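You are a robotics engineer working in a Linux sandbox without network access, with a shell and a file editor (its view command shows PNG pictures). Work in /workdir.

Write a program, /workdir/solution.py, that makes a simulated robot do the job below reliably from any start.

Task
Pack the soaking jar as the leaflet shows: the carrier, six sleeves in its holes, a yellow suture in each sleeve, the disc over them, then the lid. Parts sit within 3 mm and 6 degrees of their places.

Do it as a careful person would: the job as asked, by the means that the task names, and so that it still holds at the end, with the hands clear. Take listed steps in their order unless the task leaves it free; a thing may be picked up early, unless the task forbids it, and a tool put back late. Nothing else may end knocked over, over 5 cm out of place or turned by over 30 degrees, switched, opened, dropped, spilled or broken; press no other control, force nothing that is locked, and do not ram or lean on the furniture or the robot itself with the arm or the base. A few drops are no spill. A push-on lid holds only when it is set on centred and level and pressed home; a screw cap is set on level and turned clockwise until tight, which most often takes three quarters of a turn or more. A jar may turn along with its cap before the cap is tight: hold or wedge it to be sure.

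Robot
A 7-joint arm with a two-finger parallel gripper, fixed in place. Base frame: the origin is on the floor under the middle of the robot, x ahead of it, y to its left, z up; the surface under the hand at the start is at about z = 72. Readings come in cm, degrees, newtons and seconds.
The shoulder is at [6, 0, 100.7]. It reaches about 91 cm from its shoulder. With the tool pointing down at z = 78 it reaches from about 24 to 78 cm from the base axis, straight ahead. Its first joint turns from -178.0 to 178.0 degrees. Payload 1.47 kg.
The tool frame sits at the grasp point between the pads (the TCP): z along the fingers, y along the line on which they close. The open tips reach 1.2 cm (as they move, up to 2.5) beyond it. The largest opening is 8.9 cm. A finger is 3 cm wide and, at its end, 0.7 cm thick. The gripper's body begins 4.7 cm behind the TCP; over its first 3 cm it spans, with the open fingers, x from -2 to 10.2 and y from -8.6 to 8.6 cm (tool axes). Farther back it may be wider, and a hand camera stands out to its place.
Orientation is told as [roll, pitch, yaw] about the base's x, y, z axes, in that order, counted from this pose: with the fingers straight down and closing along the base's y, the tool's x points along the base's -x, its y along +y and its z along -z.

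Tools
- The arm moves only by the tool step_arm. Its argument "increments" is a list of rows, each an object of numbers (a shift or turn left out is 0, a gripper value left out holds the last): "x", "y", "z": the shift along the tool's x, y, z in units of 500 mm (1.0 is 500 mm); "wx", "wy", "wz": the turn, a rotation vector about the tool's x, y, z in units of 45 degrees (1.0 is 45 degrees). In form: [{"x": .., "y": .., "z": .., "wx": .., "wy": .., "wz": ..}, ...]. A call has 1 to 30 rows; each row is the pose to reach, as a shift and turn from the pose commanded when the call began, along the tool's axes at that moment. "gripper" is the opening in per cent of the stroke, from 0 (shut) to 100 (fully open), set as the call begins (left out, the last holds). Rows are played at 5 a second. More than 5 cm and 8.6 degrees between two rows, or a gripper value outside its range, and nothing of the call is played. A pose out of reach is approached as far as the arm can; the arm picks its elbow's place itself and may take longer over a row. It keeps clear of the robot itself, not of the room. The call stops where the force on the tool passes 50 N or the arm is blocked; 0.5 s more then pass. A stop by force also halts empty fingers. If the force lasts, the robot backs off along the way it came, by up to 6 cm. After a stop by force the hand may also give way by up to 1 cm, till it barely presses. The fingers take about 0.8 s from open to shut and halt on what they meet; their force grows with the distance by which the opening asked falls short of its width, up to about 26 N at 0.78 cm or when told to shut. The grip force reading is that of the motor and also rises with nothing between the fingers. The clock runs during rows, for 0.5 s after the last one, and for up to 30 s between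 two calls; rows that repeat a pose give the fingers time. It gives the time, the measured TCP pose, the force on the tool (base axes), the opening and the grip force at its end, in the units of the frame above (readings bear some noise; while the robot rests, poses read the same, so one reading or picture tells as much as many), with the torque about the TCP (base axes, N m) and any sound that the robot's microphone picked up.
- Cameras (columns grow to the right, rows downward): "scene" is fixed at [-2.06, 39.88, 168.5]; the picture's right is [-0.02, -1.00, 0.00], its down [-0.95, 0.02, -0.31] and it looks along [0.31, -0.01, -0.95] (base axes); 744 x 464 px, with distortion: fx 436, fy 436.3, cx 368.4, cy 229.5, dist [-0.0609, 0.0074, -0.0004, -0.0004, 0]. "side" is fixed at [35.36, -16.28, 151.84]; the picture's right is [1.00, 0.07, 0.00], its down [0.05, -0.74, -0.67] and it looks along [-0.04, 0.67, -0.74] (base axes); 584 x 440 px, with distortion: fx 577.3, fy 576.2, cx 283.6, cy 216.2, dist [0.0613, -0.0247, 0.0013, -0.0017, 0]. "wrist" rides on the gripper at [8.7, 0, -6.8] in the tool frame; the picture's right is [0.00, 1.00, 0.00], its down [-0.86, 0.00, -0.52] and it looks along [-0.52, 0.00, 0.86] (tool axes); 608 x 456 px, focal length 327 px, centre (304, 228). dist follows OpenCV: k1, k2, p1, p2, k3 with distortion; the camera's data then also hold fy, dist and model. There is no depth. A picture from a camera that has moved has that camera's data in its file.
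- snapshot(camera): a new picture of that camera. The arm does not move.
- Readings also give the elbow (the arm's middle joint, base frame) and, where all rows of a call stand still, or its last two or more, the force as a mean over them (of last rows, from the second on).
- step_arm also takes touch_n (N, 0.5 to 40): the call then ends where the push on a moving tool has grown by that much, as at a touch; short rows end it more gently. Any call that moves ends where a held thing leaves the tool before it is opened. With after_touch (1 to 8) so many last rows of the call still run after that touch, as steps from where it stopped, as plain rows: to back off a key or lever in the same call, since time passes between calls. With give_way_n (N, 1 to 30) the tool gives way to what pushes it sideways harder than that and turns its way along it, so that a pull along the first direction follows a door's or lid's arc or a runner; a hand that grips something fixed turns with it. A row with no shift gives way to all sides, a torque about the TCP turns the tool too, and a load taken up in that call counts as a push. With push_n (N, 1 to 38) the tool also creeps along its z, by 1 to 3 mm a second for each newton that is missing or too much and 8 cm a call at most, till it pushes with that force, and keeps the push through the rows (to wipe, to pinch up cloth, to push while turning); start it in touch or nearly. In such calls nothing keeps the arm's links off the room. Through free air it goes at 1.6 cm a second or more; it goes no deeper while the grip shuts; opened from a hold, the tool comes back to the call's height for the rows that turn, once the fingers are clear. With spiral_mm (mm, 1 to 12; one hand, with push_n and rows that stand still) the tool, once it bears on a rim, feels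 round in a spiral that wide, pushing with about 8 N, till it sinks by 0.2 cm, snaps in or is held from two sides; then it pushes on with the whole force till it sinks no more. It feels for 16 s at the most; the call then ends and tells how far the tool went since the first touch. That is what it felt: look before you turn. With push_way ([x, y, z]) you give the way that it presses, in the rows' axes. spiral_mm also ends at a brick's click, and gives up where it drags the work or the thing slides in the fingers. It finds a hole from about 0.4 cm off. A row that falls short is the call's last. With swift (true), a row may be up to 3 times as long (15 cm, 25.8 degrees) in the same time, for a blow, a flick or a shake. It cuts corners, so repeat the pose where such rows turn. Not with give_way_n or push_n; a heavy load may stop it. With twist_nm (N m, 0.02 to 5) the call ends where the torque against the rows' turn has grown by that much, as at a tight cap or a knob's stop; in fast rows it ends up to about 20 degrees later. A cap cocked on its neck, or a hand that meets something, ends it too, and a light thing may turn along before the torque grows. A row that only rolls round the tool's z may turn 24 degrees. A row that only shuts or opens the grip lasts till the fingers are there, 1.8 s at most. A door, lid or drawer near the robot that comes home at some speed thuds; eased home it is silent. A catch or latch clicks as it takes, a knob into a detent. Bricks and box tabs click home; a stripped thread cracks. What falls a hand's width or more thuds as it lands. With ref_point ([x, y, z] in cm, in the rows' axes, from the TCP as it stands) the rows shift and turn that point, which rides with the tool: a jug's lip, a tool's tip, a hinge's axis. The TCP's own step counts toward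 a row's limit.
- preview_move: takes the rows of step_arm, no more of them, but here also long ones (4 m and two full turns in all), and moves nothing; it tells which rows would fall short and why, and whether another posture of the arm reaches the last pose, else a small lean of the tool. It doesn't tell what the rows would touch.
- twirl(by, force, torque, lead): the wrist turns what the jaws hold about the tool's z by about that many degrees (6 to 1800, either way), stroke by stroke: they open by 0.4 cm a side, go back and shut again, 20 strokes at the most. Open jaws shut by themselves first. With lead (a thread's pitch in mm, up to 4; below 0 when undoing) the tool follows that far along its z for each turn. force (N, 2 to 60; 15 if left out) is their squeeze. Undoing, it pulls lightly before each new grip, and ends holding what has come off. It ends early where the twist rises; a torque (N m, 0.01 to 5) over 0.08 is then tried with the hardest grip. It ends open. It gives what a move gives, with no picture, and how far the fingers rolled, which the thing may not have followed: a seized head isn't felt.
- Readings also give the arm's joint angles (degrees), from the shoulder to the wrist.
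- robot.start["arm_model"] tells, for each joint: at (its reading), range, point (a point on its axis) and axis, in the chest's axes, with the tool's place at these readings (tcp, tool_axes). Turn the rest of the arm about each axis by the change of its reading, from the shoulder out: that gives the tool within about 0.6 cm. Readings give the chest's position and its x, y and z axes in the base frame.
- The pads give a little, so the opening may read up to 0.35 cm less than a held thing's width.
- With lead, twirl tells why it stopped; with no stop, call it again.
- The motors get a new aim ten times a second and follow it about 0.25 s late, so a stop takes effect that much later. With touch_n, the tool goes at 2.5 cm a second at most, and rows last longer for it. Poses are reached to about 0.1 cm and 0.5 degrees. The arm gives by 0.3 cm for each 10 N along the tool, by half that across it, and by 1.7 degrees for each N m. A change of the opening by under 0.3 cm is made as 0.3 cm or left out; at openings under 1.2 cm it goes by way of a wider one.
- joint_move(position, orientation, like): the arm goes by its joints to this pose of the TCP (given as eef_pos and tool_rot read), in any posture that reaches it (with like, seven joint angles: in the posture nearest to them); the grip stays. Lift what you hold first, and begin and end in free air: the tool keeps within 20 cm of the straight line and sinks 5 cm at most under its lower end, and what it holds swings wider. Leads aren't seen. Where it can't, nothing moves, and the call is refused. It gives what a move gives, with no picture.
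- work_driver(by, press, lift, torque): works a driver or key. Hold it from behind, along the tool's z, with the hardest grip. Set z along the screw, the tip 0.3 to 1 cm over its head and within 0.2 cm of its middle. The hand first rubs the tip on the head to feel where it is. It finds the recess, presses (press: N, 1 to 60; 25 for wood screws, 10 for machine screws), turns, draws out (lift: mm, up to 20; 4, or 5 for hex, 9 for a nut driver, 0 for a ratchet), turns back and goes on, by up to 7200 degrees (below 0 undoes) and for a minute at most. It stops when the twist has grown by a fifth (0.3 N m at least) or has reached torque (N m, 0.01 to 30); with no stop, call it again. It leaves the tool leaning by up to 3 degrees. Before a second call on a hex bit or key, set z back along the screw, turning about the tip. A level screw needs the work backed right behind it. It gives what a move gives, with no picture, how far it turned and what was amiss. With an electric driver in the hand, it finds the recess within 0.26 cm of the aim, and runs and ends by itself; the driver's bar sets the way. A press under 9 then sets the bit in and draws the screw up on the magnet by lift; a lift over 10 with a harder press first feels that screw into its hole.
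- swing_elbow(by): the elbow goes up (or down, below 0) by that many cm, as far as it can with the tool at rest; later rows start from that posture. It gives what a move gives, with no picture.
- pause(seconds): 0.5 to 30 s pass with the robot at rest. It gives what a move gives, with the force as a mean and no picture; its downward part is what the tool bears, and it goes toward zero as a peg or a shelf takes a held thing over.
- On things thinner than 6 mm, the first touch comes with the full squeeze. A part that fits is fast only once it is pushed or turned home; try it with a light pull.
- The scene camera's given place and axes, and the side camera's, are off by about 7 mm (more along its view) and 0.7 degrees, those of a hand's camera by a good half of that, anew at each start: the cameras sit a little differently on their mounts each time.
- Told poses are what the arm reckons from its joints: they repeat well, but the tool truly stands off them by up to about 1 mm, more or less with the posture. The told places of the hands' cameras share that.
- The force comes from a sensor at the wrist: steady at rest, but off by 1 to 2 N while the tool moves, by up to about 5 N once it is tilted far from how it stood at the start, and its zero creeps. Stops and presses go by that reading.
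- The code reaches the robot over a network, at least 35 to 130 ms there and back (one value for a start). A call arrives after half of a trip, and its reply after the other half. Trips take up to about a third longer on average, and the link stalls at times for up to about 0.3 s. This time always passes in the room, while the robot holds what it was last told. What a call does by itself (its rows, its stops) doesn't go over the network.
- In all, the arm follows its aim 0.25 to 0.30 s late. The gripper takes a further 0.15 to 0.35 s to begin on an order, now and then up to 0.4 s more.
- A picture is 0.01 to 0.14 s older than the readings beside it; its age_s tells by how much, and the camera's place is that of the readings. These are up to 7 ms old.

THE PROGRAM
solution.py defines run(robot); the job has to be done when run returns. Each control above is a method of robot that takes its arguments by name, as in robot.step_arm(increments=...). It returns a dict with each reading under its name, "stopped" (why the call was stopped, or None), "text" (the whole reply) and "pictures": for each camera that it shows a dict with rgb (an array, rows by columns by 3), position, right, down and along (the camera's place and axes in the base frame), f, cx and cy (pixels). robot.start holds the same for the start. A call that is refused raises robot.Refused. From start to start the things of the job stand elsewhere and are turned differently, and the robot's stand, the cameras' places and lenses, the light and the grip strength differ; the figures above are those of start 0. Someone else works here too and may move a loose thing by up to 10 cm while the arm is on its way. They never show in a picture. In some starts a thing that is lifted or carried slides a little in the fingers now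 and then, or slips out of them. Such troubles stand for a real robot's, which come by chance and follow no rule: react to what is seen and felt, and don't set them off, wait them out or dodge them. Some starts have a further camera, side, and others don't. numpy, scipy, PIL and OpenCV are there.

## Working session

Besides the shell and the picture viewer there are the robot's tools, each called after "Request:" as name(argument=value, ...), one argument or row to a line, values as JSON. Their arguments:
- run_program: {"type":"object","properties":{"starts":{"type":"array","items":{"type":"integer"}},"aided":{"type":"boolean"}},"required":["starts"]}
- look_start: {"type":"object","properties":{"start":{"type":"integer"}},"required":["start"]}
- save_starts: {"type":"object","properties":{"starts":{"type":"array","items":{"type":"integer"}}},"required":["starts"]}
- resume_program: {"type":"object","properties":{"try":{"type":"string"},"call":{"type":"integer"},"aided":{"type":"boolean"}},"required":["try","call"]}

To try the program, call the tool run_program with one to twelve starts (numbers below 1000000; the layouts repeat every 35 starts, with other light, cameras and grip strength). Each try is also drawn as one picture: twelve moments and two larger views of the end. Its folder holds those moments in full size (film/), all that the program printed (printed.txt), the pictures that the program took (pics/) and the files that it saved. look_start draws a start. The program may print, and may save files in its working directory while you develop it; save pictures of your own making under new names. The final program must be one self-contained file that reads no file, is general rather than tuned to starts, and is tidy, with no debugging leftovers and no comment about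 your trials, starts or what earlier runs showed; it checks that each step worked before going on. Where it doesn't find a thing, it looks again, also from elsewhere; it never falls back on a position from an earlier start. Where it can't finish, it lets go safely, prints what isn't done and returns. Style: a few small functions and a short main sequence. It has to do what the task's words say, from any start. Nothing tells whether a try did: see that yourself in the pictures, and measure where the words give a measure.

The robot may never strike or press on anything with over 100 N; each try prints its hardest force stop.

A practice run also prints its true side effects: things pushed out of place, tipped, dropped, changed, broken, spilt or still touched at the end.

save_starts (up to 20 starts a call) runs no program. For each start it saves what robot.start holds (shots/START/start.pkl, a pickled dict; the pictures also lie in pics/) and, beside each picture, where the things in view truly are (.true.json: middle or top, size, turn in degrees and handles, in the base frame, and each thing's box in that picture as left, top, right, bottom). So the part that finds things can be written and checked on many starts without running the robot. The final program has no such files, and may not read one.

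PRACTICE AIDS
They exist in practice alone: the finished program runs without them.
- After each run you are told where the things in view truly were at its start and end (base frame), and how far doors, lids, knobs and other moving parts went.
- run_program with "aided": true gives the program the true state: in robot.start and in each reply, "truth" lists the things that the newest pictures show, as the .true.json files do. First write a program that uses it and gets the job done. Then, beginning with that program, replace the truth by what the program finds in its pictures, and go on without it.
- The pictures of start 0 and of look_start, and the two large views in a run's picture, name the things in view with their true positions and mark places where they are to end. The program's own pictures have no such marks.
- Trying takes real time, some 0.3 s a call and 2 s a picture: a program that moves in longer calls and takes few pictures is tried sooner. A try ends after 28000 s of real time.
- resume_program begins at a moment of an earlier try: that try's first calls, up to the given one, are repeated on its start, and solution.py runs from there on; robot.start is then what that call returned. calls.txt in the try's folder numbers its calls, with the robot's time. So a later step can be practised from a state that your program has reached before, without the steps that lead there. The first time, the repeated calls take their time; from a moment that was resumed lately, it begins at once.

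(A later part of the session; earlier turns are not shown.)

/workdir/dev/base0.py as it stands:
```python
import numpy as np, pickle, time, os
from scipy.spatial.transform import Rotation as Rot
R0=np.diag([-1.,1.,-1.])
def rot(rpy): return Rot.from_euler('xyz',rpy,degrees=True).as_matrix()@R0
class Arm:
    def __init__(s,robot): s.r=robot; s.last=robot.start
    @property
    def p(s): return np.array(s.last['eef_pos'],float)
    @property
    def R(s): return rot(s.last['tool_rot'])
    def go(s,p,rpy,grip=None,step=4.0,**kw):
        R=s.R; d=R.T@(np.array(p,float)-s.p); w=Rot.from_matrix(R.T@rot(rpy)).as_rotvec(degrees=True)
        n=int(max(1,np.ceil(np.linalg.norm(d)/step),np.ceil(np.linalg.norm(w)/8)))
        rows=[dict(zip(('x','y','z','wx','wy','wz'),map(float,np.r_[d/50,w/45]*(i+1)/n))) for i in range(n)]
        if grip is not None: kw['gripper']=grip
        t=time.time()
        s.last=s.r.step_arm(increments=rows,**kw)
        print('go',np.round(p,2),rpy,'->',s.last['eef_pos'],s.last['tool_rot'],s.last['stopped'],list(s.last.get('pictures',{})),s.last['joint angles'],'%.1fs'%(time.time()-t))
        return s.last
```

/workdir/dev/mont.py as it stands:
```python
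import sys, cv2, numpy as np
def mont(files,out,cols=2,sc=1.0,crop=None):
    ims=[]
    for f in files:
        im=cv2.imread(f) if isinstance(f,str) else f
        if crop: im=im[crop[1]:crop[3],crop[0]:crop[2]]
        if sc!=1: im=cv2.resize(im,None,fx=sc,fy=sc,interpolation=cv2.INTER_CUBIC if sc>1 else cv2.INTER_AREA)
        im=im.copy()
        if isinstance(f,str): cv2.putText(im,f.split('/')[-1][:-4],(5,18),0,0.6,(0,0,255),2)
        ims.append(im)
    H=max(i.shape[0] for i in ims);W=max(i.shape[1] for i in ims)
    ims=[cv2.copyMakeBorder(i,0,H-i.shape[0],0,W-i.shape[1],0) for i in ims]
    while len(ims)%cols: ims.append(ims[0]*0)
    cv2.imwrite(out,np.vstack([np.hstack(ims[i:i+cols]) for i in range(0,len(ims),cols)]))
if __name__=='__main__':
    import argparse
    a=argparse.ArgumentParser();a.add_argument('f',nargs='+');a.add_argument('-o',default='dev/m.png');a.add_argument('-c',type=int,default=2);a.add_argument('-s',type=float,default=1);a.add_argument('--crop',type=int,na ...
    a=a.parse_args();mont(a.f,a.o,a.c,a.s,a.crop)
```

Request:
run_program(
  starts=[0],
  aided=true,
)

```text
start 0: the program ran to its end; ended at 52 s after 45 calls; force stops 0; side effects: none; picture: runs/004_start0/film.png
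truly, at the start (base frame, cm): suture carrier middle [28.2, 44.8, 77.5], turned -58.0 degrees; needle sleeve middle [8.3, 59.2, 75.5], turned -44.0 degrees; needle sleeve middle [10.4, 57.1, 75.5], turned -44.0 degrees; needle sleeve middle [12.6, 55.1, 75.5], turned -44.0 degrees; needle sleeve middle [14.8, 53.0, 75.5], turned -44.0 degrees; needle sleeve middle [16.9, 50.9, 75.5], turned -44.0 degrees; needle sleeve middle [19.1, 48.8, 75.5], turned -44.0 degrees; suture hank middle [31.7, 33.2, 75.7], turned -45.0 degrees; suture hank middle [33.8, 31.1, 75.7], turned -45.0 degrees; suture hank middle [35.9, 29.0, 75.7], turned -45.0 degrees; suture hank middle [38.0, 26.8, 75.7], turned -45.0 degrees; suture hank middle [40.1, 24.7, 75.7], turned -45.0 degrees; suture hank middle [42.2, 22.6, 75.7], turned -45.0 degrees; hold-down disc middle [34.5, 67.2, 72.8], turned -73.0 degrees; glass soaking jar middle [42.6, 54.7, 76.0], turned 119.0 degrees; domed lid middle [52.0, 30.4, 75.5], turned -34.0 degrees
truly, at the end (base frame, cm): suture carrier middle [28.2, 44.8, 77.5], turned -58.0 degrees; needle sleeve middle [8.3, 59.2, 75.5], turned -44.0 degrees; needle sleeve middle [10.4, 57.1, 75.5], turned -44.0 degrees; needle sleeve middle [12.6, 55.1, 75.5], turned -44.0 degrees; needle sleeve middle [14.8, 53.0, 75.5], turned -44.0 degrees; needle sleeve middle [16.9, 50.9, 75.5], turned -44.0 degrees; needle sleeve middle [19.1, 48.8, 75.5], turned -44.0 degrees; suture hank middle [31.7, 33.2, 75.7], turned -45.0 degrees; suture hank middle [33.8, 31.1, 75.7], turned -45.0 degrees; suture hank middle [35.9, 29.0, 75.7], turned -45.0 degrees; suture hank middle [38.0, 26.8, 75.7], turned -45.0 degrees; suture hank middle [40.1, 24.7, 75.7], turned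 -45.0 degrees; suture hank middle [42.2, 22.6, 75.7], turned -45.0 degrees; hold-down disc middle [34.5, 67.2, 72.8], turned -73.0 degrees; glass soaking jar middle [42.6, 54.7, 76.0], turned 119.0 degrees; domed lid middle [52.0, 30.4, 75.5], turned -34.0 degrees
, 91.97] [0.3, -0.1, -90.2] None [] [66.0, 8.3, -2.4, 114.9, 0.0, 56.7, -26.2] 1.1s
go [28.2 44.8 86.5] [0, 0, -90] -> [28.16, 44.87, 86.48] [-0.2, -0.1, -90.1] None [] [65.3, 13.0, -1.7, 118.5, 0.7, 48.7, -26.7] 0.6s
go [28.2 44.8 92. ] [0, 0, -150] -> [28.2, 44.79, 92.06] [0.0, 0.0, -149.9] None [] [68.7, 8.4, -5.3, 114.7, 0.9, 57.0, 33.0] 1.4s
go [28.2 44.8 86.5] [0, 0, -150] -> [28.17, 44.81, 86.57] [0.1, -0.1, -149.8] None [] [72.3, 13.0, -9.0, 118.6, 2.6, 48.7, 31.6] 1.3s
go [28.2 44.8 92. ] [0, 0, -210] -> [28.16, 44.79, 92.05] [-0.3, -0.4, 149.8] None [] [75.8, 8.3, -12.8, 115.1, 2.6, 56.5, 91.9] 1.3s
go [28.2 44.8 86.5] [0, 0, -210] -> [28.26, 44.73, 86.45] [-0.1, 0.3, 149.9] None [] [75.1, 13.1, -11.9, 118.8, 3.2, 48.3, 91.4] 0.7s
go [28.2 44.8 95. ] [0, 0, -210] -> [28.23, 44.85, 94.91] [0.3, 0.1, 149.9] None [] [74.6, 7.1, -11.4, 111.5, 1.5, 61.9, 92.6] 0.6s
go [28.2 44.8 95. ] [0, 0, -90] -> [28.23, 44.82, 95.12] [0.2, 0.1, -89.9] None [] [65.5, 6.5, -1.9, 111.9, 0.1, 61.4, -26.5] 2.0s
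go [28.2 44.8 95. ] [0, 0, 30] -> [28.11, 44.83, 94.9] [0.1, 0.2, 30.3] None [] [63.7, 6.7, -0.1, 111.8, 0.2, 61.6, -146.8] 2.1s
go [13.7 54.  92. ] [0, 0, 45] -> [13.85, 53.97, 92.06] [0.0, 0.2, 44.9] None [] [76.0, 16.9, 6.4, 103.3, -2.1, 60.1, -141.8] 1.7s
go [13.7 54.  80.5] [0, 0, 45] -> [13.64, 54.1, 80.48] [0.1, 0.0, 44.9] None [] [75.2, 26.7, 7.3, 109.8, -4.7, 43.8, -139.8] 1.3s
go [13.7 54.  92. ] [0, 0, 45] -> [13.62, 53.95, 92.01] [0.1, 0.0, 44.9] None [] [75.4, 16.7, 7.3, 103.8, -2.3, 59.7, -141.3] 0.7s
go [11.15 51.45 87.92] [0, -45, 45] -> [11.26, 51.45, 87.93] [0.0, -45.2, 45.1] None [] [89.6, 6.0, 1.4, 134.5, -82.7, 31.0, -62.7] 1.4s
go [11.15 51.45 81.92] [0, -45, 45] -> [11.09, 51.48, 81.95] [-0.2, -45.2, 45.2] None [] [89.6, 15.0, 1.7, 132.6, -94.2, 31.3, -49.2] 0.6s
go [20 40 98] [0, -45, 35] -> [20.02, 39.96, 97.96] [-0.2, -44.7, 35.0] None [] [88.0, -26.0, -7.0, 151.4, -63.3, 38.0, -87.5] 1.2s
go [34.04 25.93 87.92] [0, -45, 35] -> [34.08, 25.95, 87.88] [0.4, -45.0, 34.8] None [] [73.6, -24.0, -40.8, 160.6, -126.1, 13.4, -63.8] 1.1s
go [34.04 25.93 81.92] [0, -45, 35] -> [34.1, 25.96, 81.96] [0.0, -45.3, 35.1] None [] [95.1, -12.1, -57.0, 158.3, -150.7, 20.1, -32.5] 1.2s
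go [25 35 98] [0, -45, 35] -> [25.01, 35.15, 97.93] [-0.4, -45.0, 35.3] None [] [86.0, -35.6, -17.0, 158.2, -69.2, 35.6, -94.3] 1.1s
go [22.22 38.82 84.11] [0, -45, 45] -> [22.16, 38.75, 84.14] [0.1, -45.0, 44.8] None [] [86.7, -5.3, -18.3, 152.7, -119.7, 20.4, -42.6] 0.9s
```

```bash
cd /workdir && P=runs/004_start0/pics; ls $P/*.png; python3 - <<'E'
import cv2,glob,sys
sys.path.insert(0,'dev')
from mont import mont
f=sorted(glob.glob('runs/004_start0/pics/*wrist.png'))
mont([cv2.imread(x)[::-1,::-1] for x in f[1:5]],'dev/m.png',2,1.5)
mont(f[-4:],'dev/m2.png',2,1.5)
E
```

```text
runs/004_start0/pics/000_scene.png
runs/004_start0/pics/000_side.png
runs/004_start0/pics/000_wrist.png
runs/004_start0/pics/003_wrist.png
runs/004_start0/pics/006_wrist.png
runs/004_start0/pics/008_wrist.png
runs/004_start0/pics/010_wrist.png
runs/004_start0/pics/015_wrist.png
runs/004_start0/pics/019_wrist.png
runs/004_start0/pics/022_wrist.png
runs/004_start0/pics/026_wrist.png
runs/004_start0/pics/030_wrist.png
runs/004_start0/pics/032_wrist.png
runs/004_start0/pics/033_side.png
runs/004_start0/pics/034_scene.png
runs/004_start0/pics/040_wrist.png
runs/004_start0/pics/045_wrist.png
runs/004_start0/pics/050_wrist.png
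runs/004_start0/pics/053_wrist.png
```

View /workdir/dev/m.png

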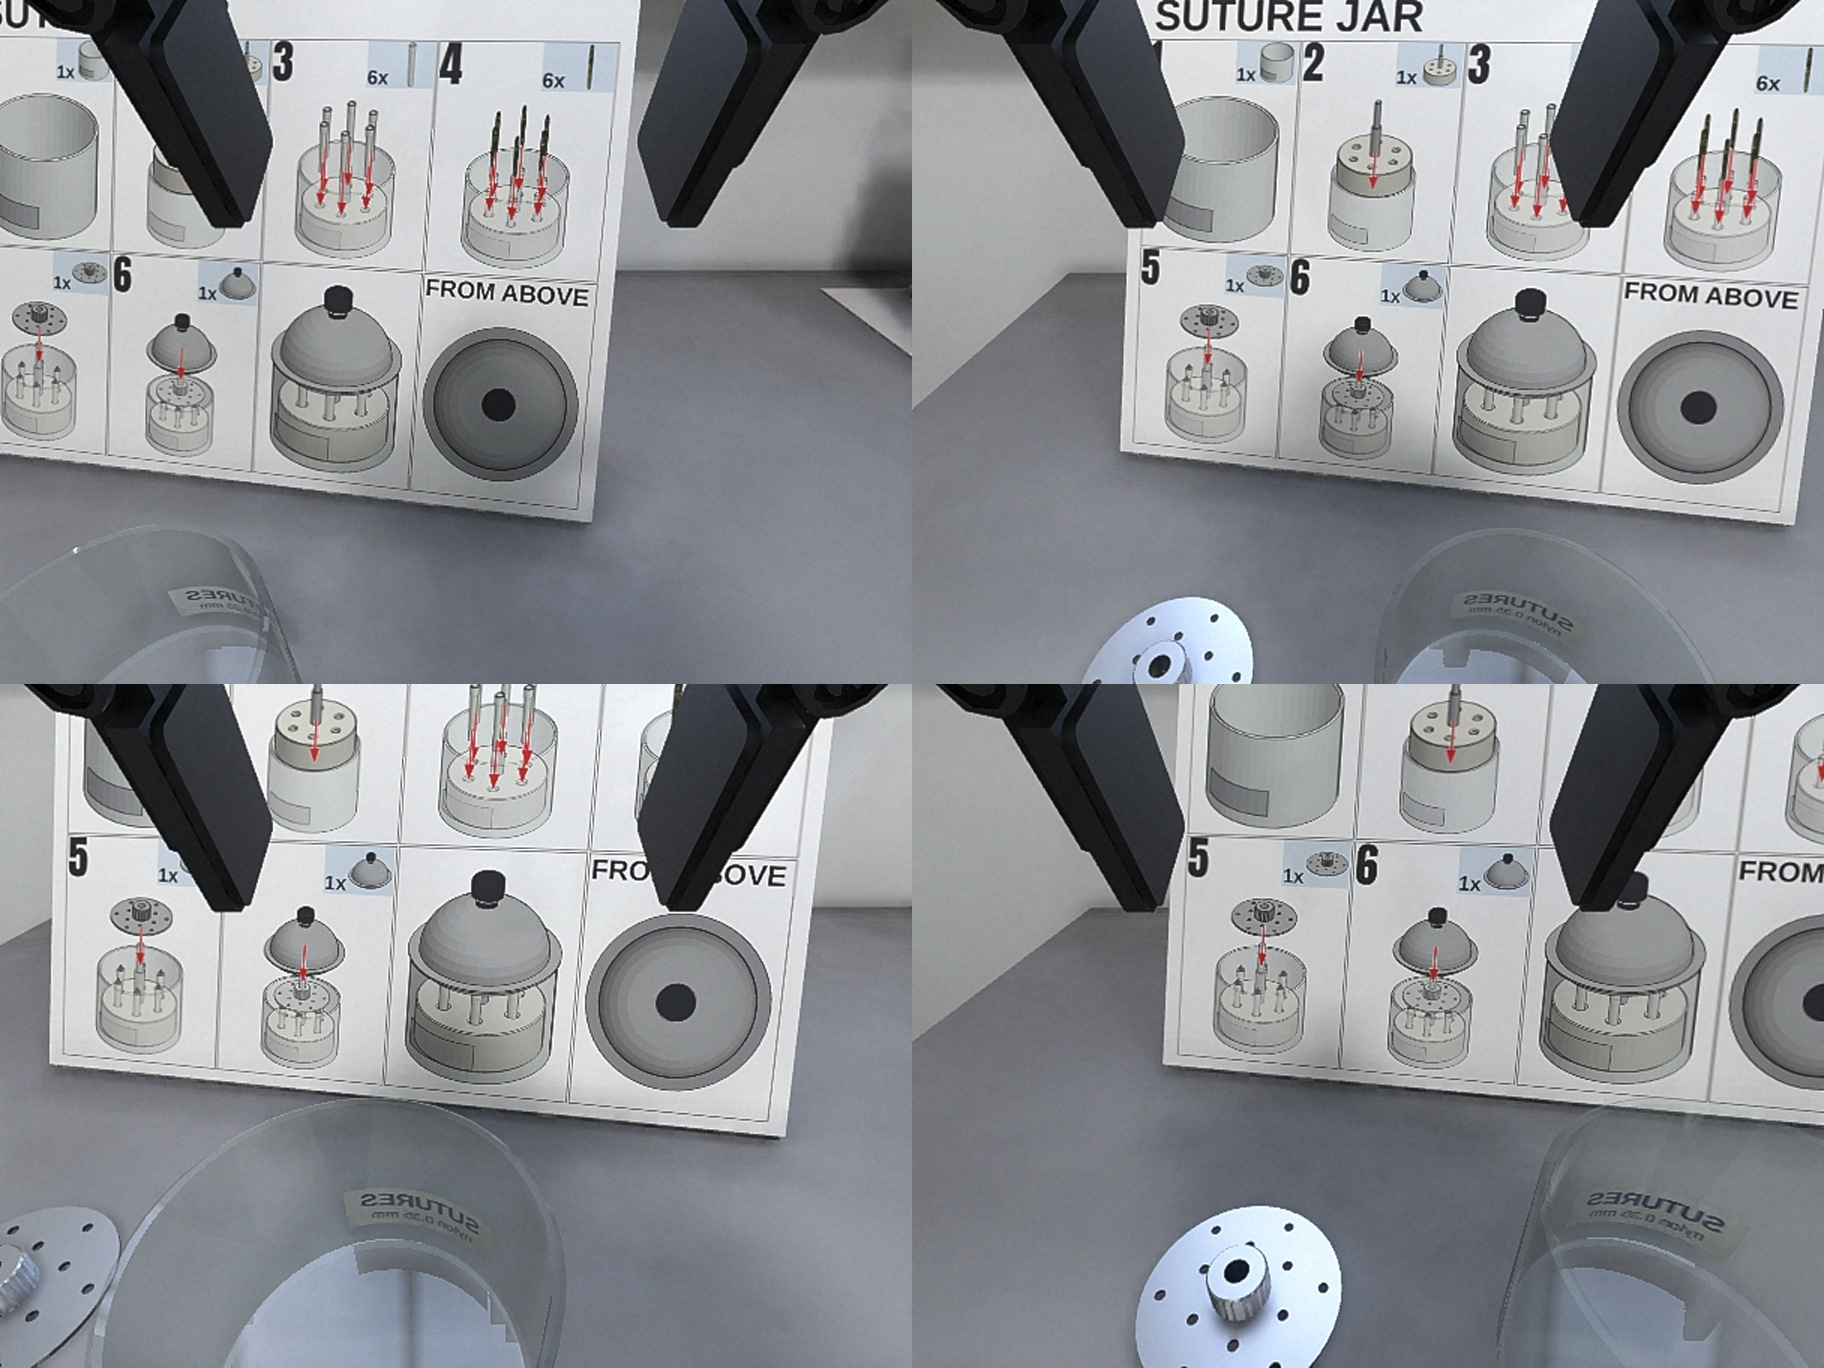

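View /workdir/dev/m2.png

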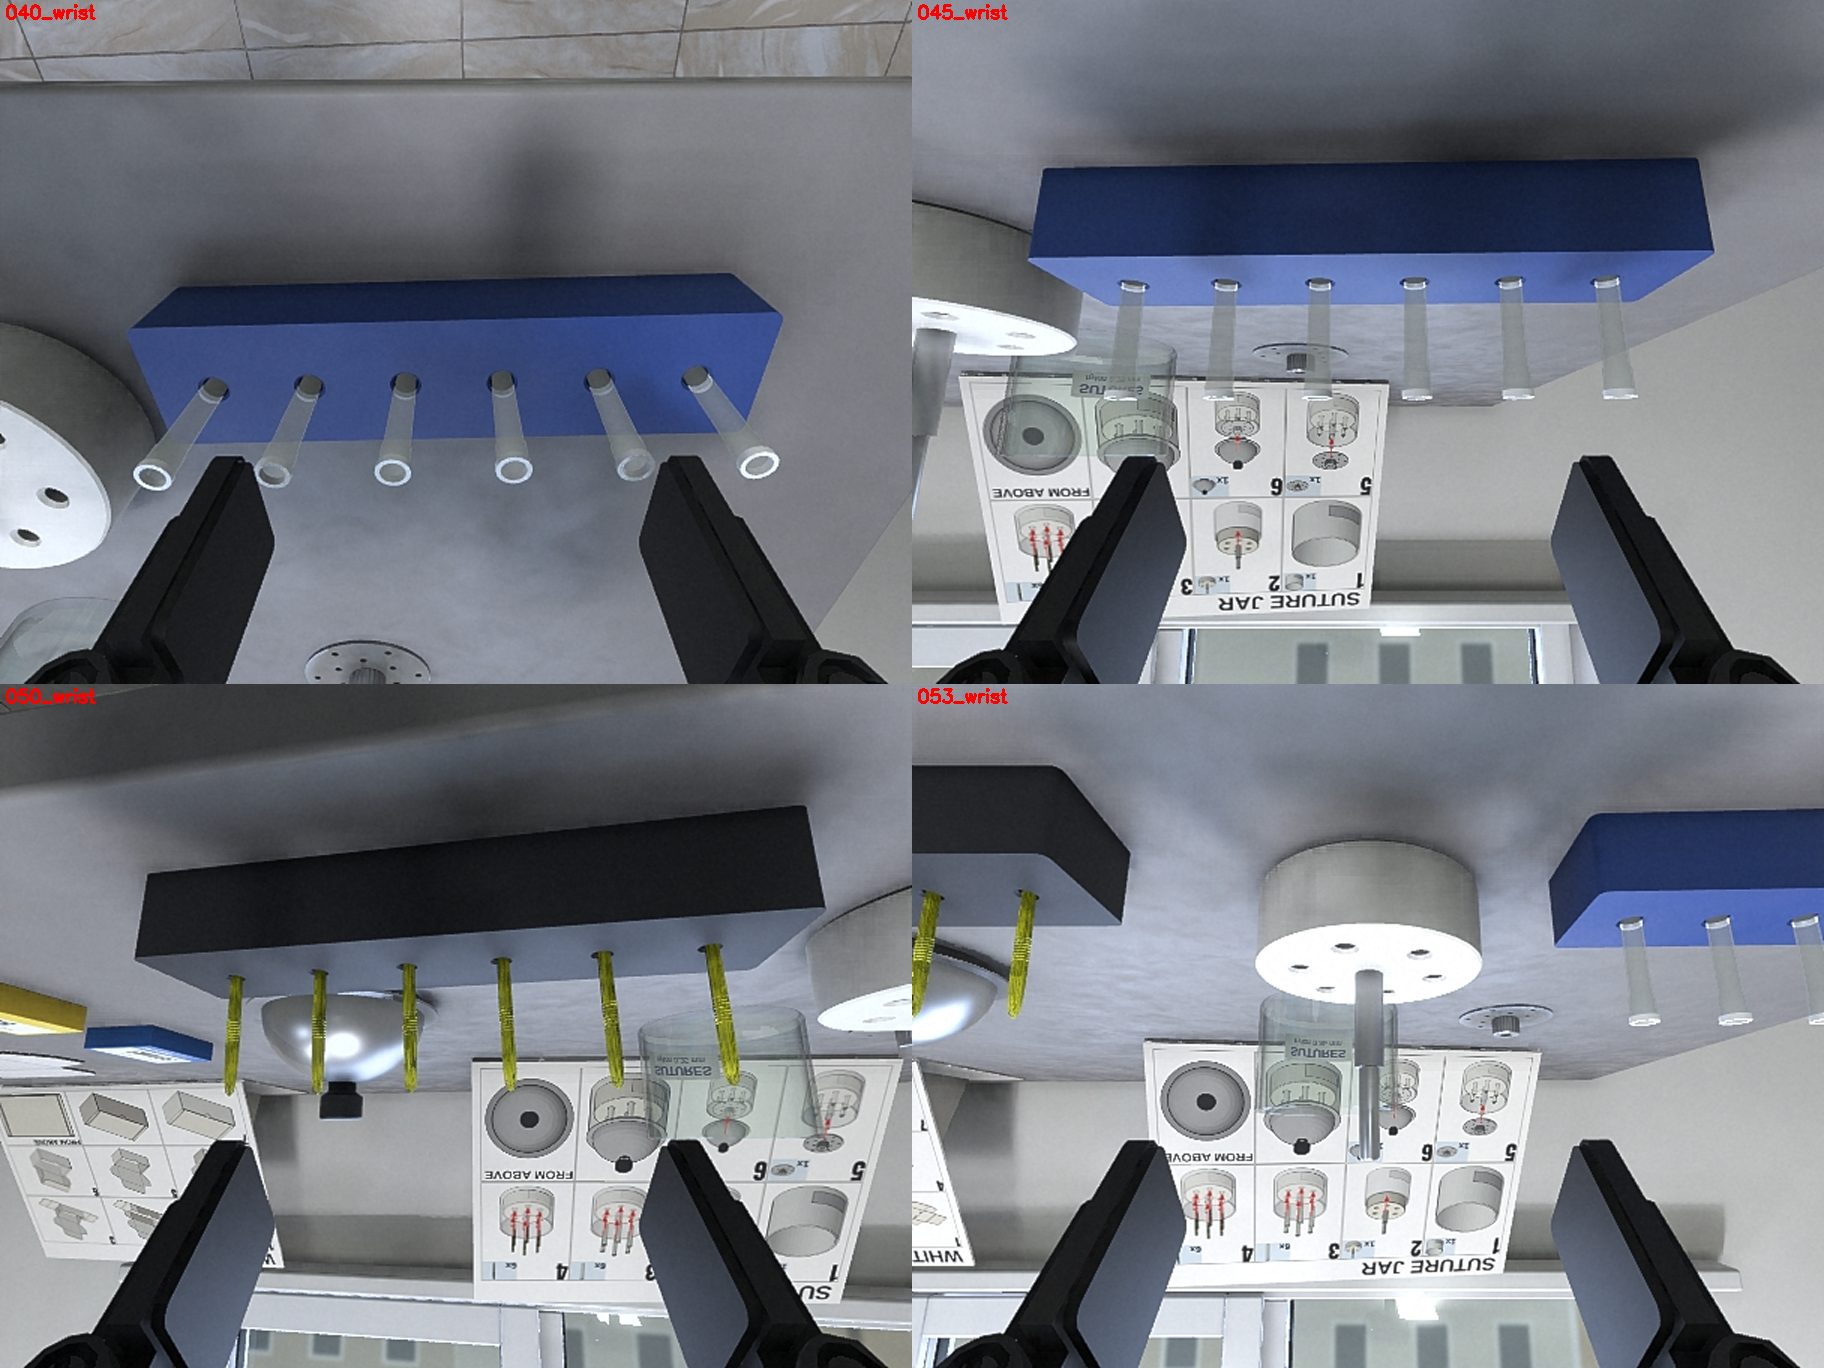

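```bash
cd /workdir && python3 - <<'E'
import cv2,glob,sys
sys.path.insert(0,'dev')
from mont import mont
P='runs/004_start0/pics/'
def c(f,x0,y0,w,h,s): return cv2.resize(cv2.imread(P+f+'_wrist.png')[y0:y0+h,x0:x0+w],None,fx=s,fy=s,interpolation=cv2.INTER_CUBIC)
mont([c('015',214,110,180,200,4),c('053',214,90,180,240,3.4),c('040',220,220,144,120,5),c('045',240,170,144,120,5),c('050',250,170,144,120,5),cv2.resize(cv2.imread('runs/003_start0/pics/018_wrist.png')[170:300,230:380],None,fx=4.8,fy=4.8,interpolation=cv2.INTER_CUBIC)],'dev/m.png',3)
E
```

```text
(no output)
```

View /workdir/dev/m.png

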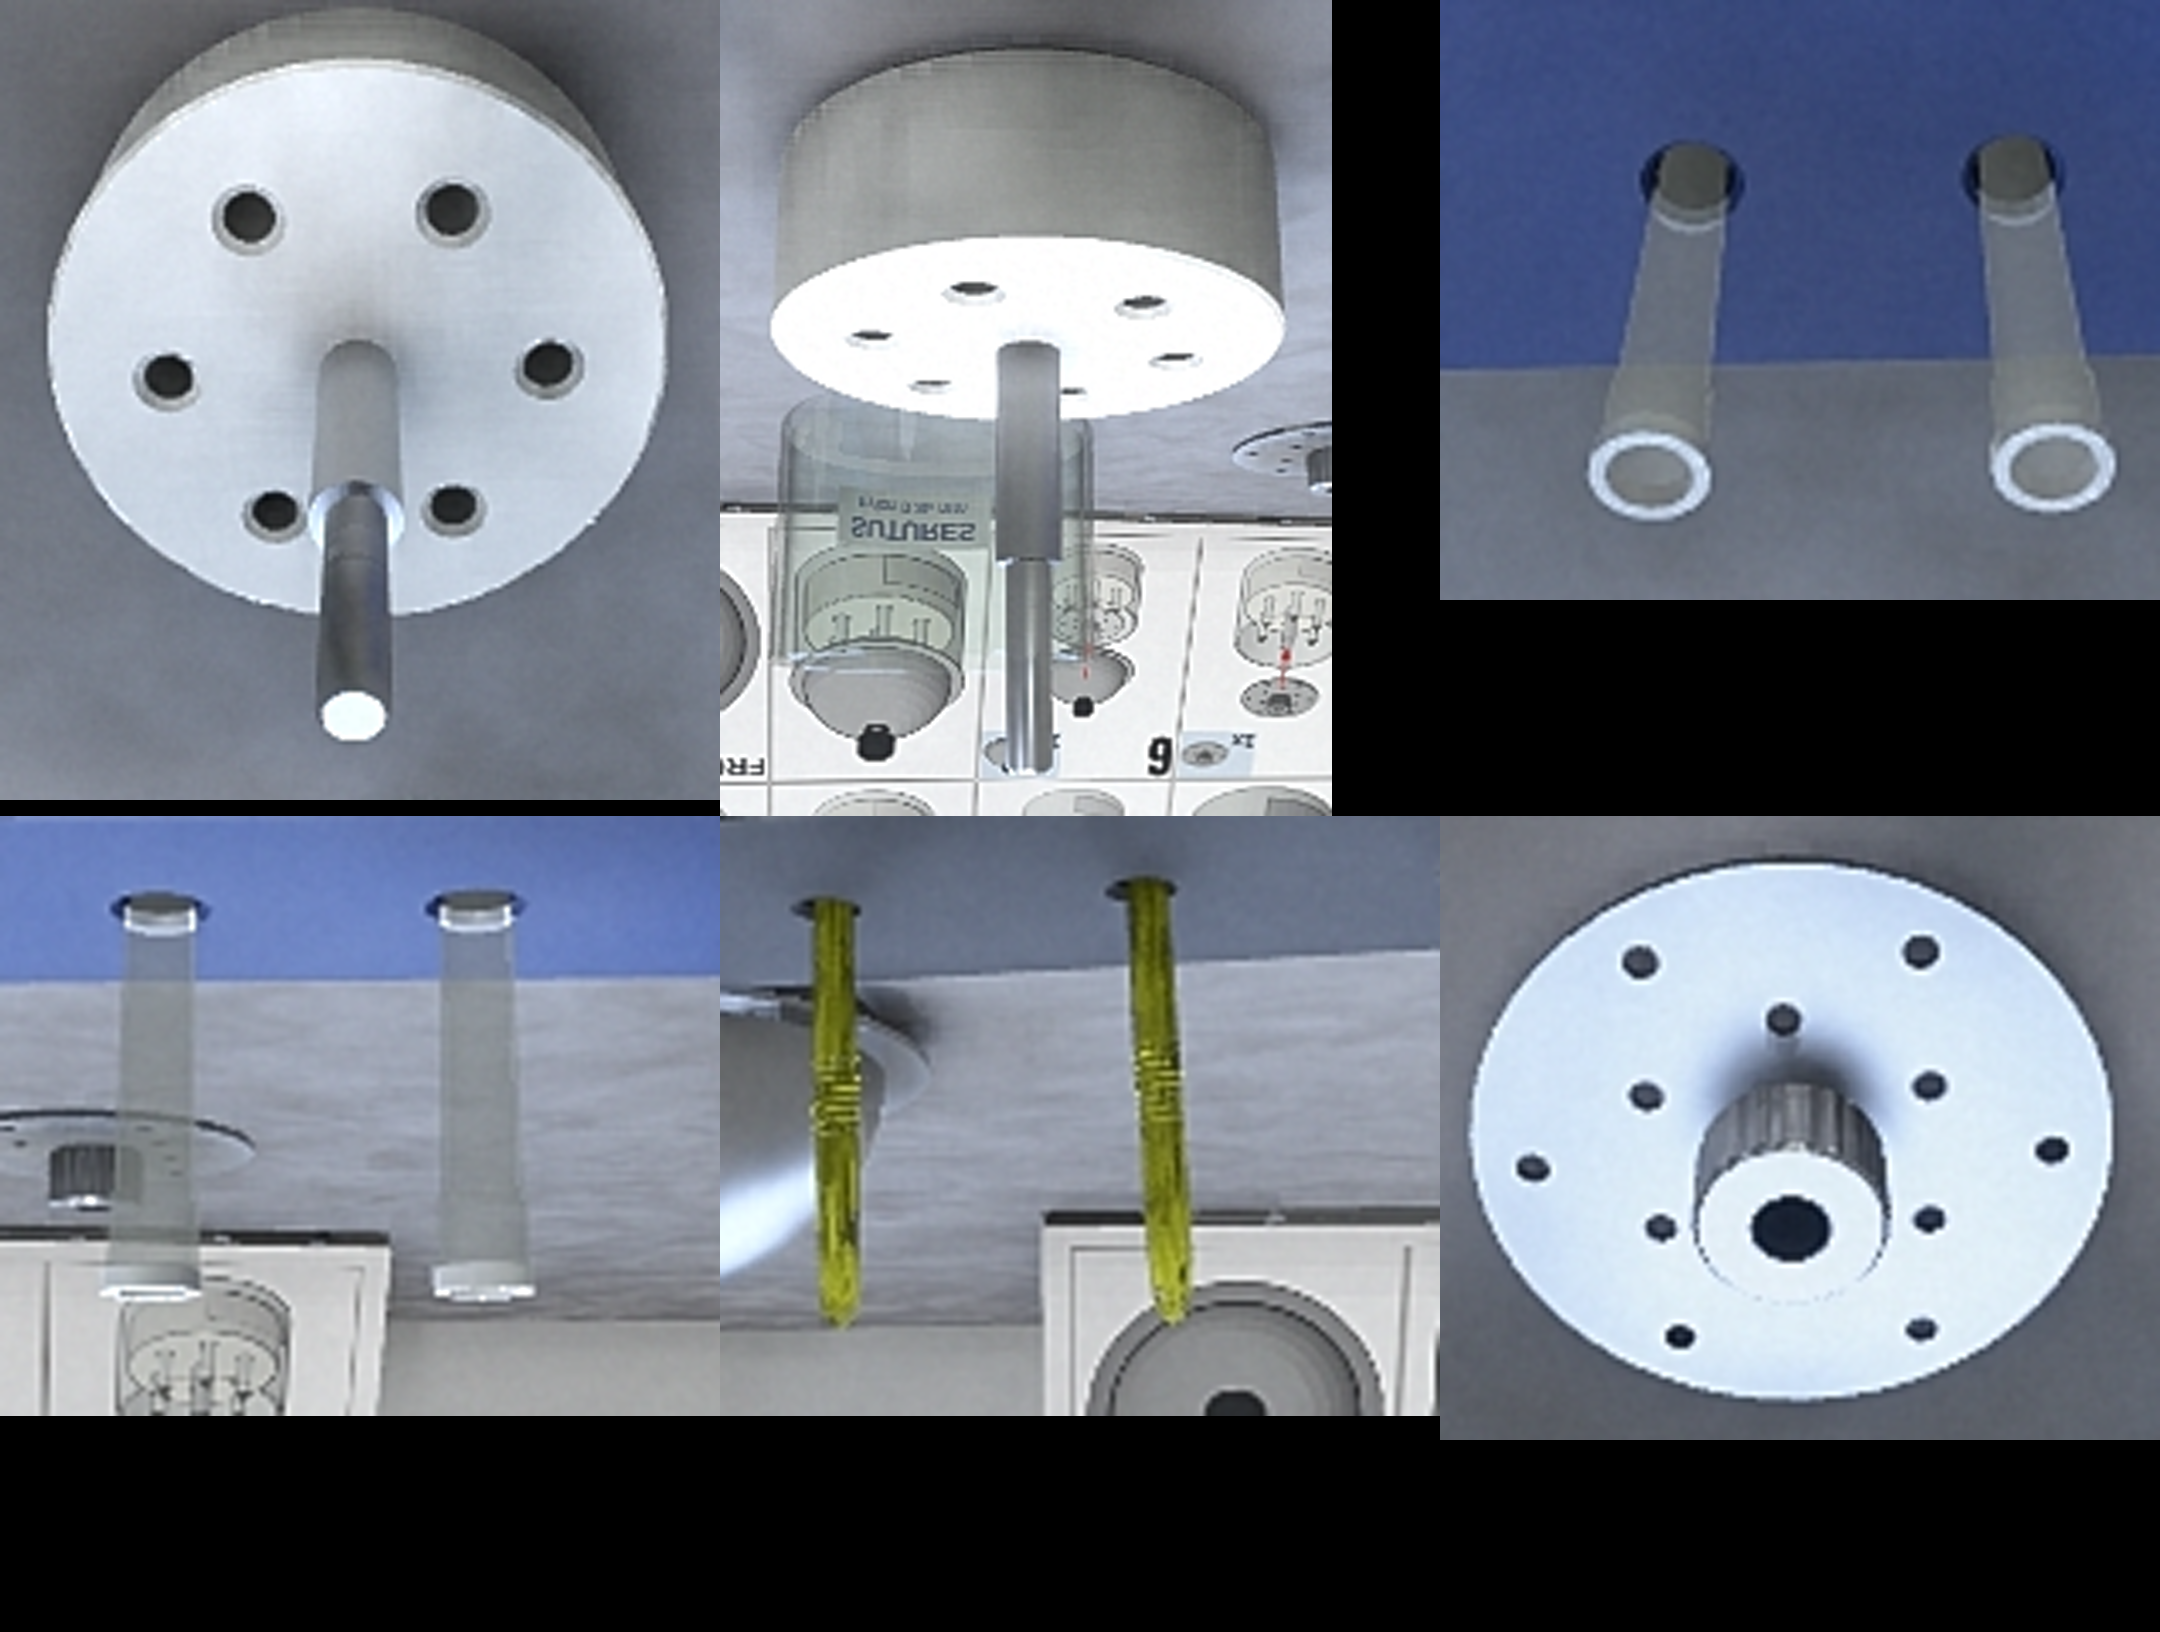

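```bash
cd /workdir && cat > dev/cal0.py <<'E'
import pickle, numpy as np, cv2
from scipy.spatial.transform import Rotation as Rot
from scipy.optimize import least_squares
np.set_printoptions(precision=3,suppress=True,linewidth=160)
R0=np.diag([-1.,1.,-1.])
def rot(rpy): return Rot.from_euler('xyz',rpy,degrees=True).as_matrix()@R0
log=pickle.load(open('runs/004_start0/log.pkl','rb'))
W=[(l,r['pictures']['wrist']) for l,r in log if 'wrist' in r['pictures']]
print(log[0][1]['taken'], log[0][1]['text'][:600])
for l,p in W:
    R=rot(l['tool_rot']); C=np.c_[p['right'],p['down'],p['along']]
    print(R.T@(p['position']-l['eef_pos']), Rot.from_matrix(R.T@C).as_euler('zyx',degrees=True),p['f'])
def cam(p,x):
    C=np.c_[p['right'],p['down'],p['along']]
    return p['position']+C@x[:3], C@Rot.from_rotvec(x[3:6],degrees=True).as_matrix()
def proj(p,x,P):
    o,C=cam(p,x); q=(np.atleast_2d(P)-o)@C
    f=p['f']*(1+(x[6] if len(x)>6 else 0))
    return q[:,:2]/q[:,2:]*f+[p['cx'],p['cy']]
def back(p,x,uv,z):
    o,C=cam(p,x); uv=np.atleast_2d(uv); d=np.c_[(uv-[p['cx'],p['cy']])/p['f'],np.ones(len(uv))]@C.T
    return o+d*((z-o[2])/d[:,2])[:,None]
if __name__=='__main__':
  obs=[]
  H=np.array([[28.2+2.9*np.cos(a),44.8+2.9*np.sin(a),75.4] for a in np.radians(-58+60*np.arange(6))])
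  for i in range(4,10):
    l,p=W[i]; g=cv2.cvtColor(p['rgb'],cv2.COLOR_RGB2GRAY)
    n,lab,st,ce=cv2.connectedComponentsWithStats((g<110).astype(np.uint8))
    for k in range(1,n):
        if 20<st[k,4]<200 and st[k,4]>0.65*st[k,2]*st[k,3]:
            P=back(p,np.zeros(6),ce[k],75.4)[0]
            if abs(np.hypot(*(P[:2]-[28.2,44.8]))-2.9)<0.8:
                a=np.degrees(np.arctan2(P[1]-44.8,P[0]-28.2))
                print(i,P,a,st[k]); obs.append((i,int(round((a+58-0)/60))%6,ce[k]))
  pickle.dump(obs,open('dev/obs.pkl','wb'))
E
python3 dev/cal0.py
```

```text
 taken
[ 8.701  0.012 -6.784] [ 89.915 -31.194  -0.004] 326.7
[ 8.754  0.033 -6.753] [ 89.923 -31.214  -0.007] 326.7
[ 8.706 -0.014 -6.793] [ 89.946 -31.148   0.024] 326.7
[ 8.676  0.043 -6.793] [ 89.923 -31.222  -0.009] 326.7
[ 8.732 -0.007 -6.775] [ 89.982 -31.119   0.007] 326.7
[ 8.671 -0.081 -6.745] [ 89.957 -31.207   0.011] 326.7
[ 8.628 -0.069 -6.755] [ 90.011 -31.147  -0.046] 326.7
[ 8.574  0.011 -6.775] [ 89.921 -31.046  -0.042] 326.7
[ 8.633  0.044 -6.775] [ 89.955 -31.111  -0.014] 326.7
[ 8.641  0.027 -6.755] [ 89.949 -31.132   0.011] 326.7
[ 8.712  0.011 -6.77 ] [ 89.944 -31.15    0.045] 326.7
[ 8.704  0.022 -6.793] [ 89.933 -31.112  -0.034] 326.7
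[ 8.697  0.009 -6.826] [ 89.934 -31.154  -0.023] 326.7
[ 8.72  -0.005 -6.81 ] [ 89.966 -31.141   0.019] 326.7
4 [25.541 44.764 75.4  ] -179.2266108207373 [320 156  14  13 136]
4 [27.105 42.33  75.4  ] -113.9104457730433 [270 158  13  13 127]
4 [26.867 47.339 75.4  ] 117.69983775679064 [345 195  12  12 108]
4 [29.987 42.465 75.4  ] -52.574004048691684 [250 199  12  11 105]
4 [31.313 45.023 75.4  ] 4.094483665442987 [277 233  11  10  87]
4 [29.74  47.463 75.4  ] 59.95540083572083 [322 232  11   9  86]
5 [26.836 47.069 75.4  ] 121.00965453520497 [323 155  15  14 142]
5 [25.51  44.475 75.4  ] -173.1176456465863 [272 158  13  12 130]
5 [29.711 47.186 75.4  ] 57.6601032393487 [347 195  13  11 113]
5 [27.059 42.059 75.4  ] -112.60725069771043 [252 198  13  11 109]
5 [31.255 44.756 75.4  ] -0.8263943130737671 [323 231  12  10  95]
5 [29.925 42.2   75.4  ] -56.43710566272775 [278 232  13  10  94]
6 [29.516 47.133 75.4  ] 60.57256556743215 [323 155  14  13 134]
6 [26.656 47.003 75.4  ] 125.03484576582763 [273 158  15  12 136]
6 [31.067 44.708 75.4  ] -1.8418903675383935 [348 194  12  12 111]
6 [25.312 44.438 75.4  ] -172.86017776304374 [253 199  13  11 105]
6 [29.745 42.165 75.4  ] -59.61782082336575 [325 231  11   9  86]
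6 [26.871 42.015 75.4  ] -115.50477537652559 [280 233  12   9  87]
7 [29.293 47.202 75.4  ] 65.53229006183105 [271 155  13  14 140]
7 [30.839 44.769 75.4  ] -0.678159218901974 [321 154  14  13 134]
7 [29.522 42.217 75.4  ] -62.895376752752085 [346 193  12  11 108]
7 [26.408 47.069 75.4  ] 128.3027884504082 [251 197  13  11 111]
7 [26.647 42.091 75.4  ] -119.81962262216729 [322 229  12  10  88]
7 [25.101 44.532 75.4  ] -175.0646244022624 [278 231  12  10  91]
8 [29.538 42.449 75.4  ] -60.36318557564789 [321 156  13  14 138]
8 [30.861 45.029 75.4  ] 4.914624209878526 [270 160  13  12 129]
8 [26.66  42.321 75.4  ] -121.85272665752767 [345 196  13  12 113]
8 [29.306 47.448 75.4  ] 67.32338770788314 [251 200  12  11 105]
8 [25.111 44.746 75.4  ] -179.0012681345709 [322 233  12   9  88]
8 [26.471 47.301 75.4  ] 124.66465736028296 [276 234  15  10 105]
9 [29.643 42.436 75.4  ] -58.59427872548125 [316 119   9  10  65]
9 [30.977 45.012 75.4  ] 4.36692701815172 [279 121  10   9  70]
9 [26.751 42.312 75.4  ] -120.22059780252987 [334 150   9   8  58]
9 [29.421 47.435 75.4  ] 65.14534072544093 [265 153   8   8  58]
9 [25.218 44.726 75.4  ] -178.57500230347088 [318 179   8   7  47]
9 [26.539 47.3   75.4  ] 123.60652195101252 [284 180   9   8  51]
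```

```bash
cd /workdir && cat > dev/cal1.py <<'E'
exec(open('dev/cal0.py').read().split("if __name__")[0].replace('print(','(lambda *a:0)('))
obs=pickle.load(open('dev/obs.pkl','rb'))
def model(y):
    a=np.radians(y[4]+60*np.arange(6)); return np.c_[y[0]+y[3]*np.cos(a),y[1]+y[3]*np.sin(a),np.full(6,y[2])]
def res(v):
    x=v[:6]; H=model(v[6:])
    r=[proj(W[i][1],x,H[k])[0]-uv for i,k,uv in obs]
    return np.r_[np.ravel(r),x[:3]/0.4*0.3,x[3:]/0.4*0.3]
s=least_squares(res,np.r_[np.zeros(6),28.2,44.8,75.4,2.9,-58])
print(s.x, np.std(s.fun)); print(s.fun[:-6].reshape(-1,12))
print(np.sqrt(np.diag(np.linalg.inv(s.jac.T@s.jac)))*0.3)
np.save('dev/x0.npy',s.x)
E
python3 dev/cal1.py
```

```text
[  0.001  -0.28   -0.29   -0.587  -0.014   0.393  28.193  44.77   75.658   2.879 -57.768] 0.2922530736001969
[[ 0.107 -0.28   0.069 -0.352 -0.109 -0.453 -0.046 -0.393  0.07  -0.499 -0.166 -0.421]
 [ 0.254  0.113  0.581 -0.144  0.46  -0.033  0.359 -0.009  0.444 -0.074  0.386  0.043]
 [ 0.009  0.773 -0.447  0.803  0.012  0.624 -0.161  0.594 -0.127  0.622 -0.207  0.43 ]
 [-0.17  -0.277  0.017 -0.456  0.032 -0.319 -0.196 -0.36  -0.025 -0.327  0.057 -0.116]
 [-0.255  0.111 -0.137 -0.077 -0.199 -0.007 -0.312 -0.054 -0.268 -0.08  -0.08   0.379]
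 [-0.019  0.136  0.145  0.115 -0.037 -0.106  0.05   0.074 -0.103  0.081  0.014 -0.025]]
[0.066 0.224 0.336 0.148 0.213 0.335 0.004 0.004 0.409 0.023 0.396]
```

```bash
cd /workdir && cp dev/base0.py solution.py && cat >> solution.py <<'E'
def row(d=(0,0,0),w=(0,0,0)):
    return dict(zip(('x','y','z','wx','wy','wz'),map(float,np.r_[np.array(d)/50,np.array(w)/45])))
def run(robot):
    a=Arm(robot)
    def show(t,r): a.last=r; print('   ',t,r['time'],r['eef_pos'],r['tool_rot'],r['ft_force'],r['joint angles'])
    for tgt in ([40,50,92],[45,45,90]):
        a.go(tgt,[0,0,-130 if tgt[0]==45 else -60]);
        for i in range(3): show('pause',robot.pause(seconds=0.5))
        for i in range(4): show('zero',robot.step_arm(increments=[row()]))
        show('pause',robot.pause(seconds=0.5))
        for i in range(4):
            show('y+.05',robot.step_arm(increments=[row([0,0.05,0])]))
            show('pause',robot.pause(seconds=0.5))
        for i in range(4):
            d=a.R.T@(np.array(tgt)-a.p)
            show('fix',robot.step_arm(increments=[row(d)]))
            show('pause',robot.pause(seconds=0.5))
        for i in range(4):
            show('down1',robot.step_arm(increments=[row([0,0,.5]),row([0,0,1])]))
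        show('pause',robot.pause(seconds=0.5))
        show('touch',robot.step_arm(increments=[row([0,0,-1]),row([0,0,-2])],touch_n=3))
        show('pause',robot.pause(seconds=0.5))
    r=robot.preview_move(increments=[row([30,0,0])]); print(r['text']); print(list(r))
E
```

```text
(no output)
```

Request:
run_program(
  starts=[0],
)

```text
start 0: the program ran to its end; ended at 62 s after 65 calls; force stops 0; side effects: none; picture: runs/005_start0/film.png
truly, at the start (base frame, cm): suture carrier middle [28.2, 44.8, 77.5], turned -58.0 degrees; needle sleeve middle [8.3, 59.2, 75.5], turned -44.0 degrees; needle sleeve middle [10.4, 57.1, 75.5], turned -44.0 degrees; needle sleeve middle [12.6, 55.1, 75.5], turned -44.0 degrees; needle sleeve middle [14.8, 53.0, 75.5], turned -44.0 degrees; needle sleeve middle [16.9, 50.9, 75.5], turned -44.0 degrees; needle sleeve middle [19.1, 48.8, 75.5], turned -44.0 degrees; suture hank middle [31.7, 33.2, 75.7], turned -45.0 degrees; suture hank middle [33.8, 31.1, 75.7], turned -45.0 degrees; suture hank middle [35.9, 29.0, 75.7], turned -45.0 degrees; suture hank middle [38.0, 26.8, 75.7], turned -45.0 degrees; suture hank middle [40.1, 24.7, 75.7], turned -45.0 degrees; suture hank middle [42.2, 22.6, 75.7], turned -45.0 degrees; hold-down disc middle [34.5, 67.2, 72.8], turned -73.0 degrees; glass soaking jar middle [42.6, 54.7, 76.0], turned 119.0 degrees; domed lid middle [52.0, 30.4, 75.5], turned -34.0 degrees
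truly, at the end (base frame, cm): suture carrier middle [28.2, 44.8, 77.5], turned -58.0 degrees; needle sleeve middle [8.3, 59.2, 75.5], turned -44.0 degrees; needle sleeve middle [10.4, 57.1, 75.5], turned -44.0 degrees; needle sleeve middle [12.6, 55.1, 75.5], turned -44.0 degrees; needle sleeve middle [14.8, 53.0, 75.5], turned -44.0 degrees; needle sleeve middle [16.9, 50.9, 75.5], turned -44.0 degrees; needle sleeve middle [19.1, 48.8, 75.5], turned -44.0 degrees; suture hank middle [31.7, 33.2, 75.7], turned -45.0 degrees; suture hank middle [33.8, 31.1, 75.7], turned -45.0 degrees; suture hank middle [35.9, 29.0, 75.7], turned -45.0 degrees; suture hank middle [38.0, 26.8, 75.7], turned -45.0 degrees; suture hank middle [40.1, 24.7, 75.7], turned -45.0 degrees; suture hank middle [42.2, 22.6, 75.7], turned -45.0 degrees; hold-down disc middle [34.5, 67.2, 72.8], turned -73.0 degrees; glass soaking jar middle [42.6, 54.7, 76.0], turned 119.0 degrees; domed lid middle [52.0, 30.4, 75.5], turned -34.0 degrees
2 [45.11, 45.0, 89.96] [-0.1, 0.3, -129.9] [0.0, 0.0, 0.3] [62.5, 28.4, -16.7, 91.2, 9.0, 61.5, -6.7]
    y+.05 45.0 [45.09, 44.91, 89.99] [-0.1, 0.3, -129.9] [0.3, 0.2, 0.2] [62.5, 28.2, -16.7, 91.5, 9.0, 61.4, -6.7]
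    pause 46.0 [45.08, 44.91, 89.98] [-0.1, 0.3, -129.9] [0.1, 0.2, 0.2] [62.5, 28.2, -16.7, 91.4, 9.0, 61.4, -6.7]
    y+.05 46.8 [45.2, 44.9, 89.99] [0.0, 0.3, -129.9] [0.0, 0.0, 0.0] [62.4, 28.3, -16.7, 91.3, 9.0, 61.5, -6.8]
    pause 47.8 [45.2, 44.9, 89.99] [-0.1, 0.3, -129.9] [0.0, 0.2, 0.2] [62.4, 28.3, -16.7, 91.3, 9.0, 61.5, -6.8]
    fix 48.6 [44.97, 45.05, 89.99] [0.0, 0.3, -129.9] [0.0, 0.1, -0.1] [62.6, 28.2, -16.7, 91.4, 9.0, 61.4, -6.6]
    pause 49.7 [44.99, 45.03, 89.97] [-0.1, 0.3, -129.9] [0.0, 0.1, -0.1] [62.6, 28.2, -16.7, 91.4, 9.0, 61.4, -6.6]
    fix 50.5 [44.99, 45.03, 89.98] [-0.1, 0.3, -129.9] [-0.1, 0.2, -0.2] [62.6, 28.2, -16.7, 91.4, 9.0, 61.4, -6.6]
    pause 51.5 [44.99, 45.03, 89.98] [-0.1, 0.3, -129.9] [0.0, 0.1, -0.2] [62.6, 28.2, -16.7, 91.4, 9.0, 61.4, -6.6]
    fix 52.3 [45.0, 44.93, 90.09] [-0.1, 0.3, -129.9] [-0.1, 0.4, -0.2] [62.5, 28.0, -16.7, 91.6, 8.9, 61.4, -6.6]
    pause 53.3 [44.99, 44.9, 90.01] [-0.1, 0.3, -129.9] [-0.1, 0.2, -0.1] [62.6, 28.1, -16.7, 91.6, 8.9, 61.4, -6.6]
    fix 54.1 [44.97, 45.02, 90.0] [-0.1, 0.3, -129.9] [0.1, 0.2, -0.2] [62.6, 28.2, -16.6, 91.4, 8.9, 61.5, -6.6]
    pause 55.1 [44.98, 45.02, 90.02] [-0.1, 0.3, -129.9] [0.1, 0.1, -0.1] [62.6, 28.2, -16.7, 91.4, 8.9, 61.5, -6.6]
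    down1 56.1 [45.0, 45.05, 89.01] [-0.1, 0.2, -129.9] [0.0, -0.1, 0.3] [62.4, 28.9, -16.4, 92.0, 9.1, 60.2, -6.7]
    down1 57.1 [44.94, 45.0, 87.94] [-0.1, 0.2, -129.9] [0.1, -0.1, -0.1] [64.1, 29.7, -18.4, 93.0, 10.6, 58.8, -7.6]
    down1 58.0 [45.0, 45.01, 87.03] [-0.1, 0.3, -129.9] [0.2, 0.0, 0.1] [63.9, 30.4, -18.1, 93.5, 10.8, 57.6, -7.8]
    down1 59.0 [45.0, 44.99, 86.03] [-0.1, 0.2, -129.9] [-0.1, 0.1, 0.1] [63.7, 31.1, -17.8, 94.1, 11.0, 56.3, -7.9]
    pause 60.0 [45.01, 45.01, 86.07] [-0.1, 0.3, -129.9] [-0.1, -0.1, 0.1] [63.7, 31.0, -17.8, 94.1, 11.0, 56.3, -7.9]
    touch 61.4 [44.95, 45.04, 88.04] [-0.1, 0.3, -129.9] [0.5, 0.0, -0.2] [63.7, 29.6, -17.9, 92.9, 10.3, 58.8, -7.4]
    pause 62.4 [44.95, 45.04, 88.06] [-0.1, 0.3, -129.9] [0.4, 0.2, -0.2] [63.7, 29.6, -17.9, 92.8, 10.3, 58.9, -7.4]
would fall short: row 1 (row 1: the arm is stretched; short by 18.1 cm and 0.0 degrees; no clear posture reaches the last pose from here)
['stopped', 'text', 'would fall short', 'pictures']
```

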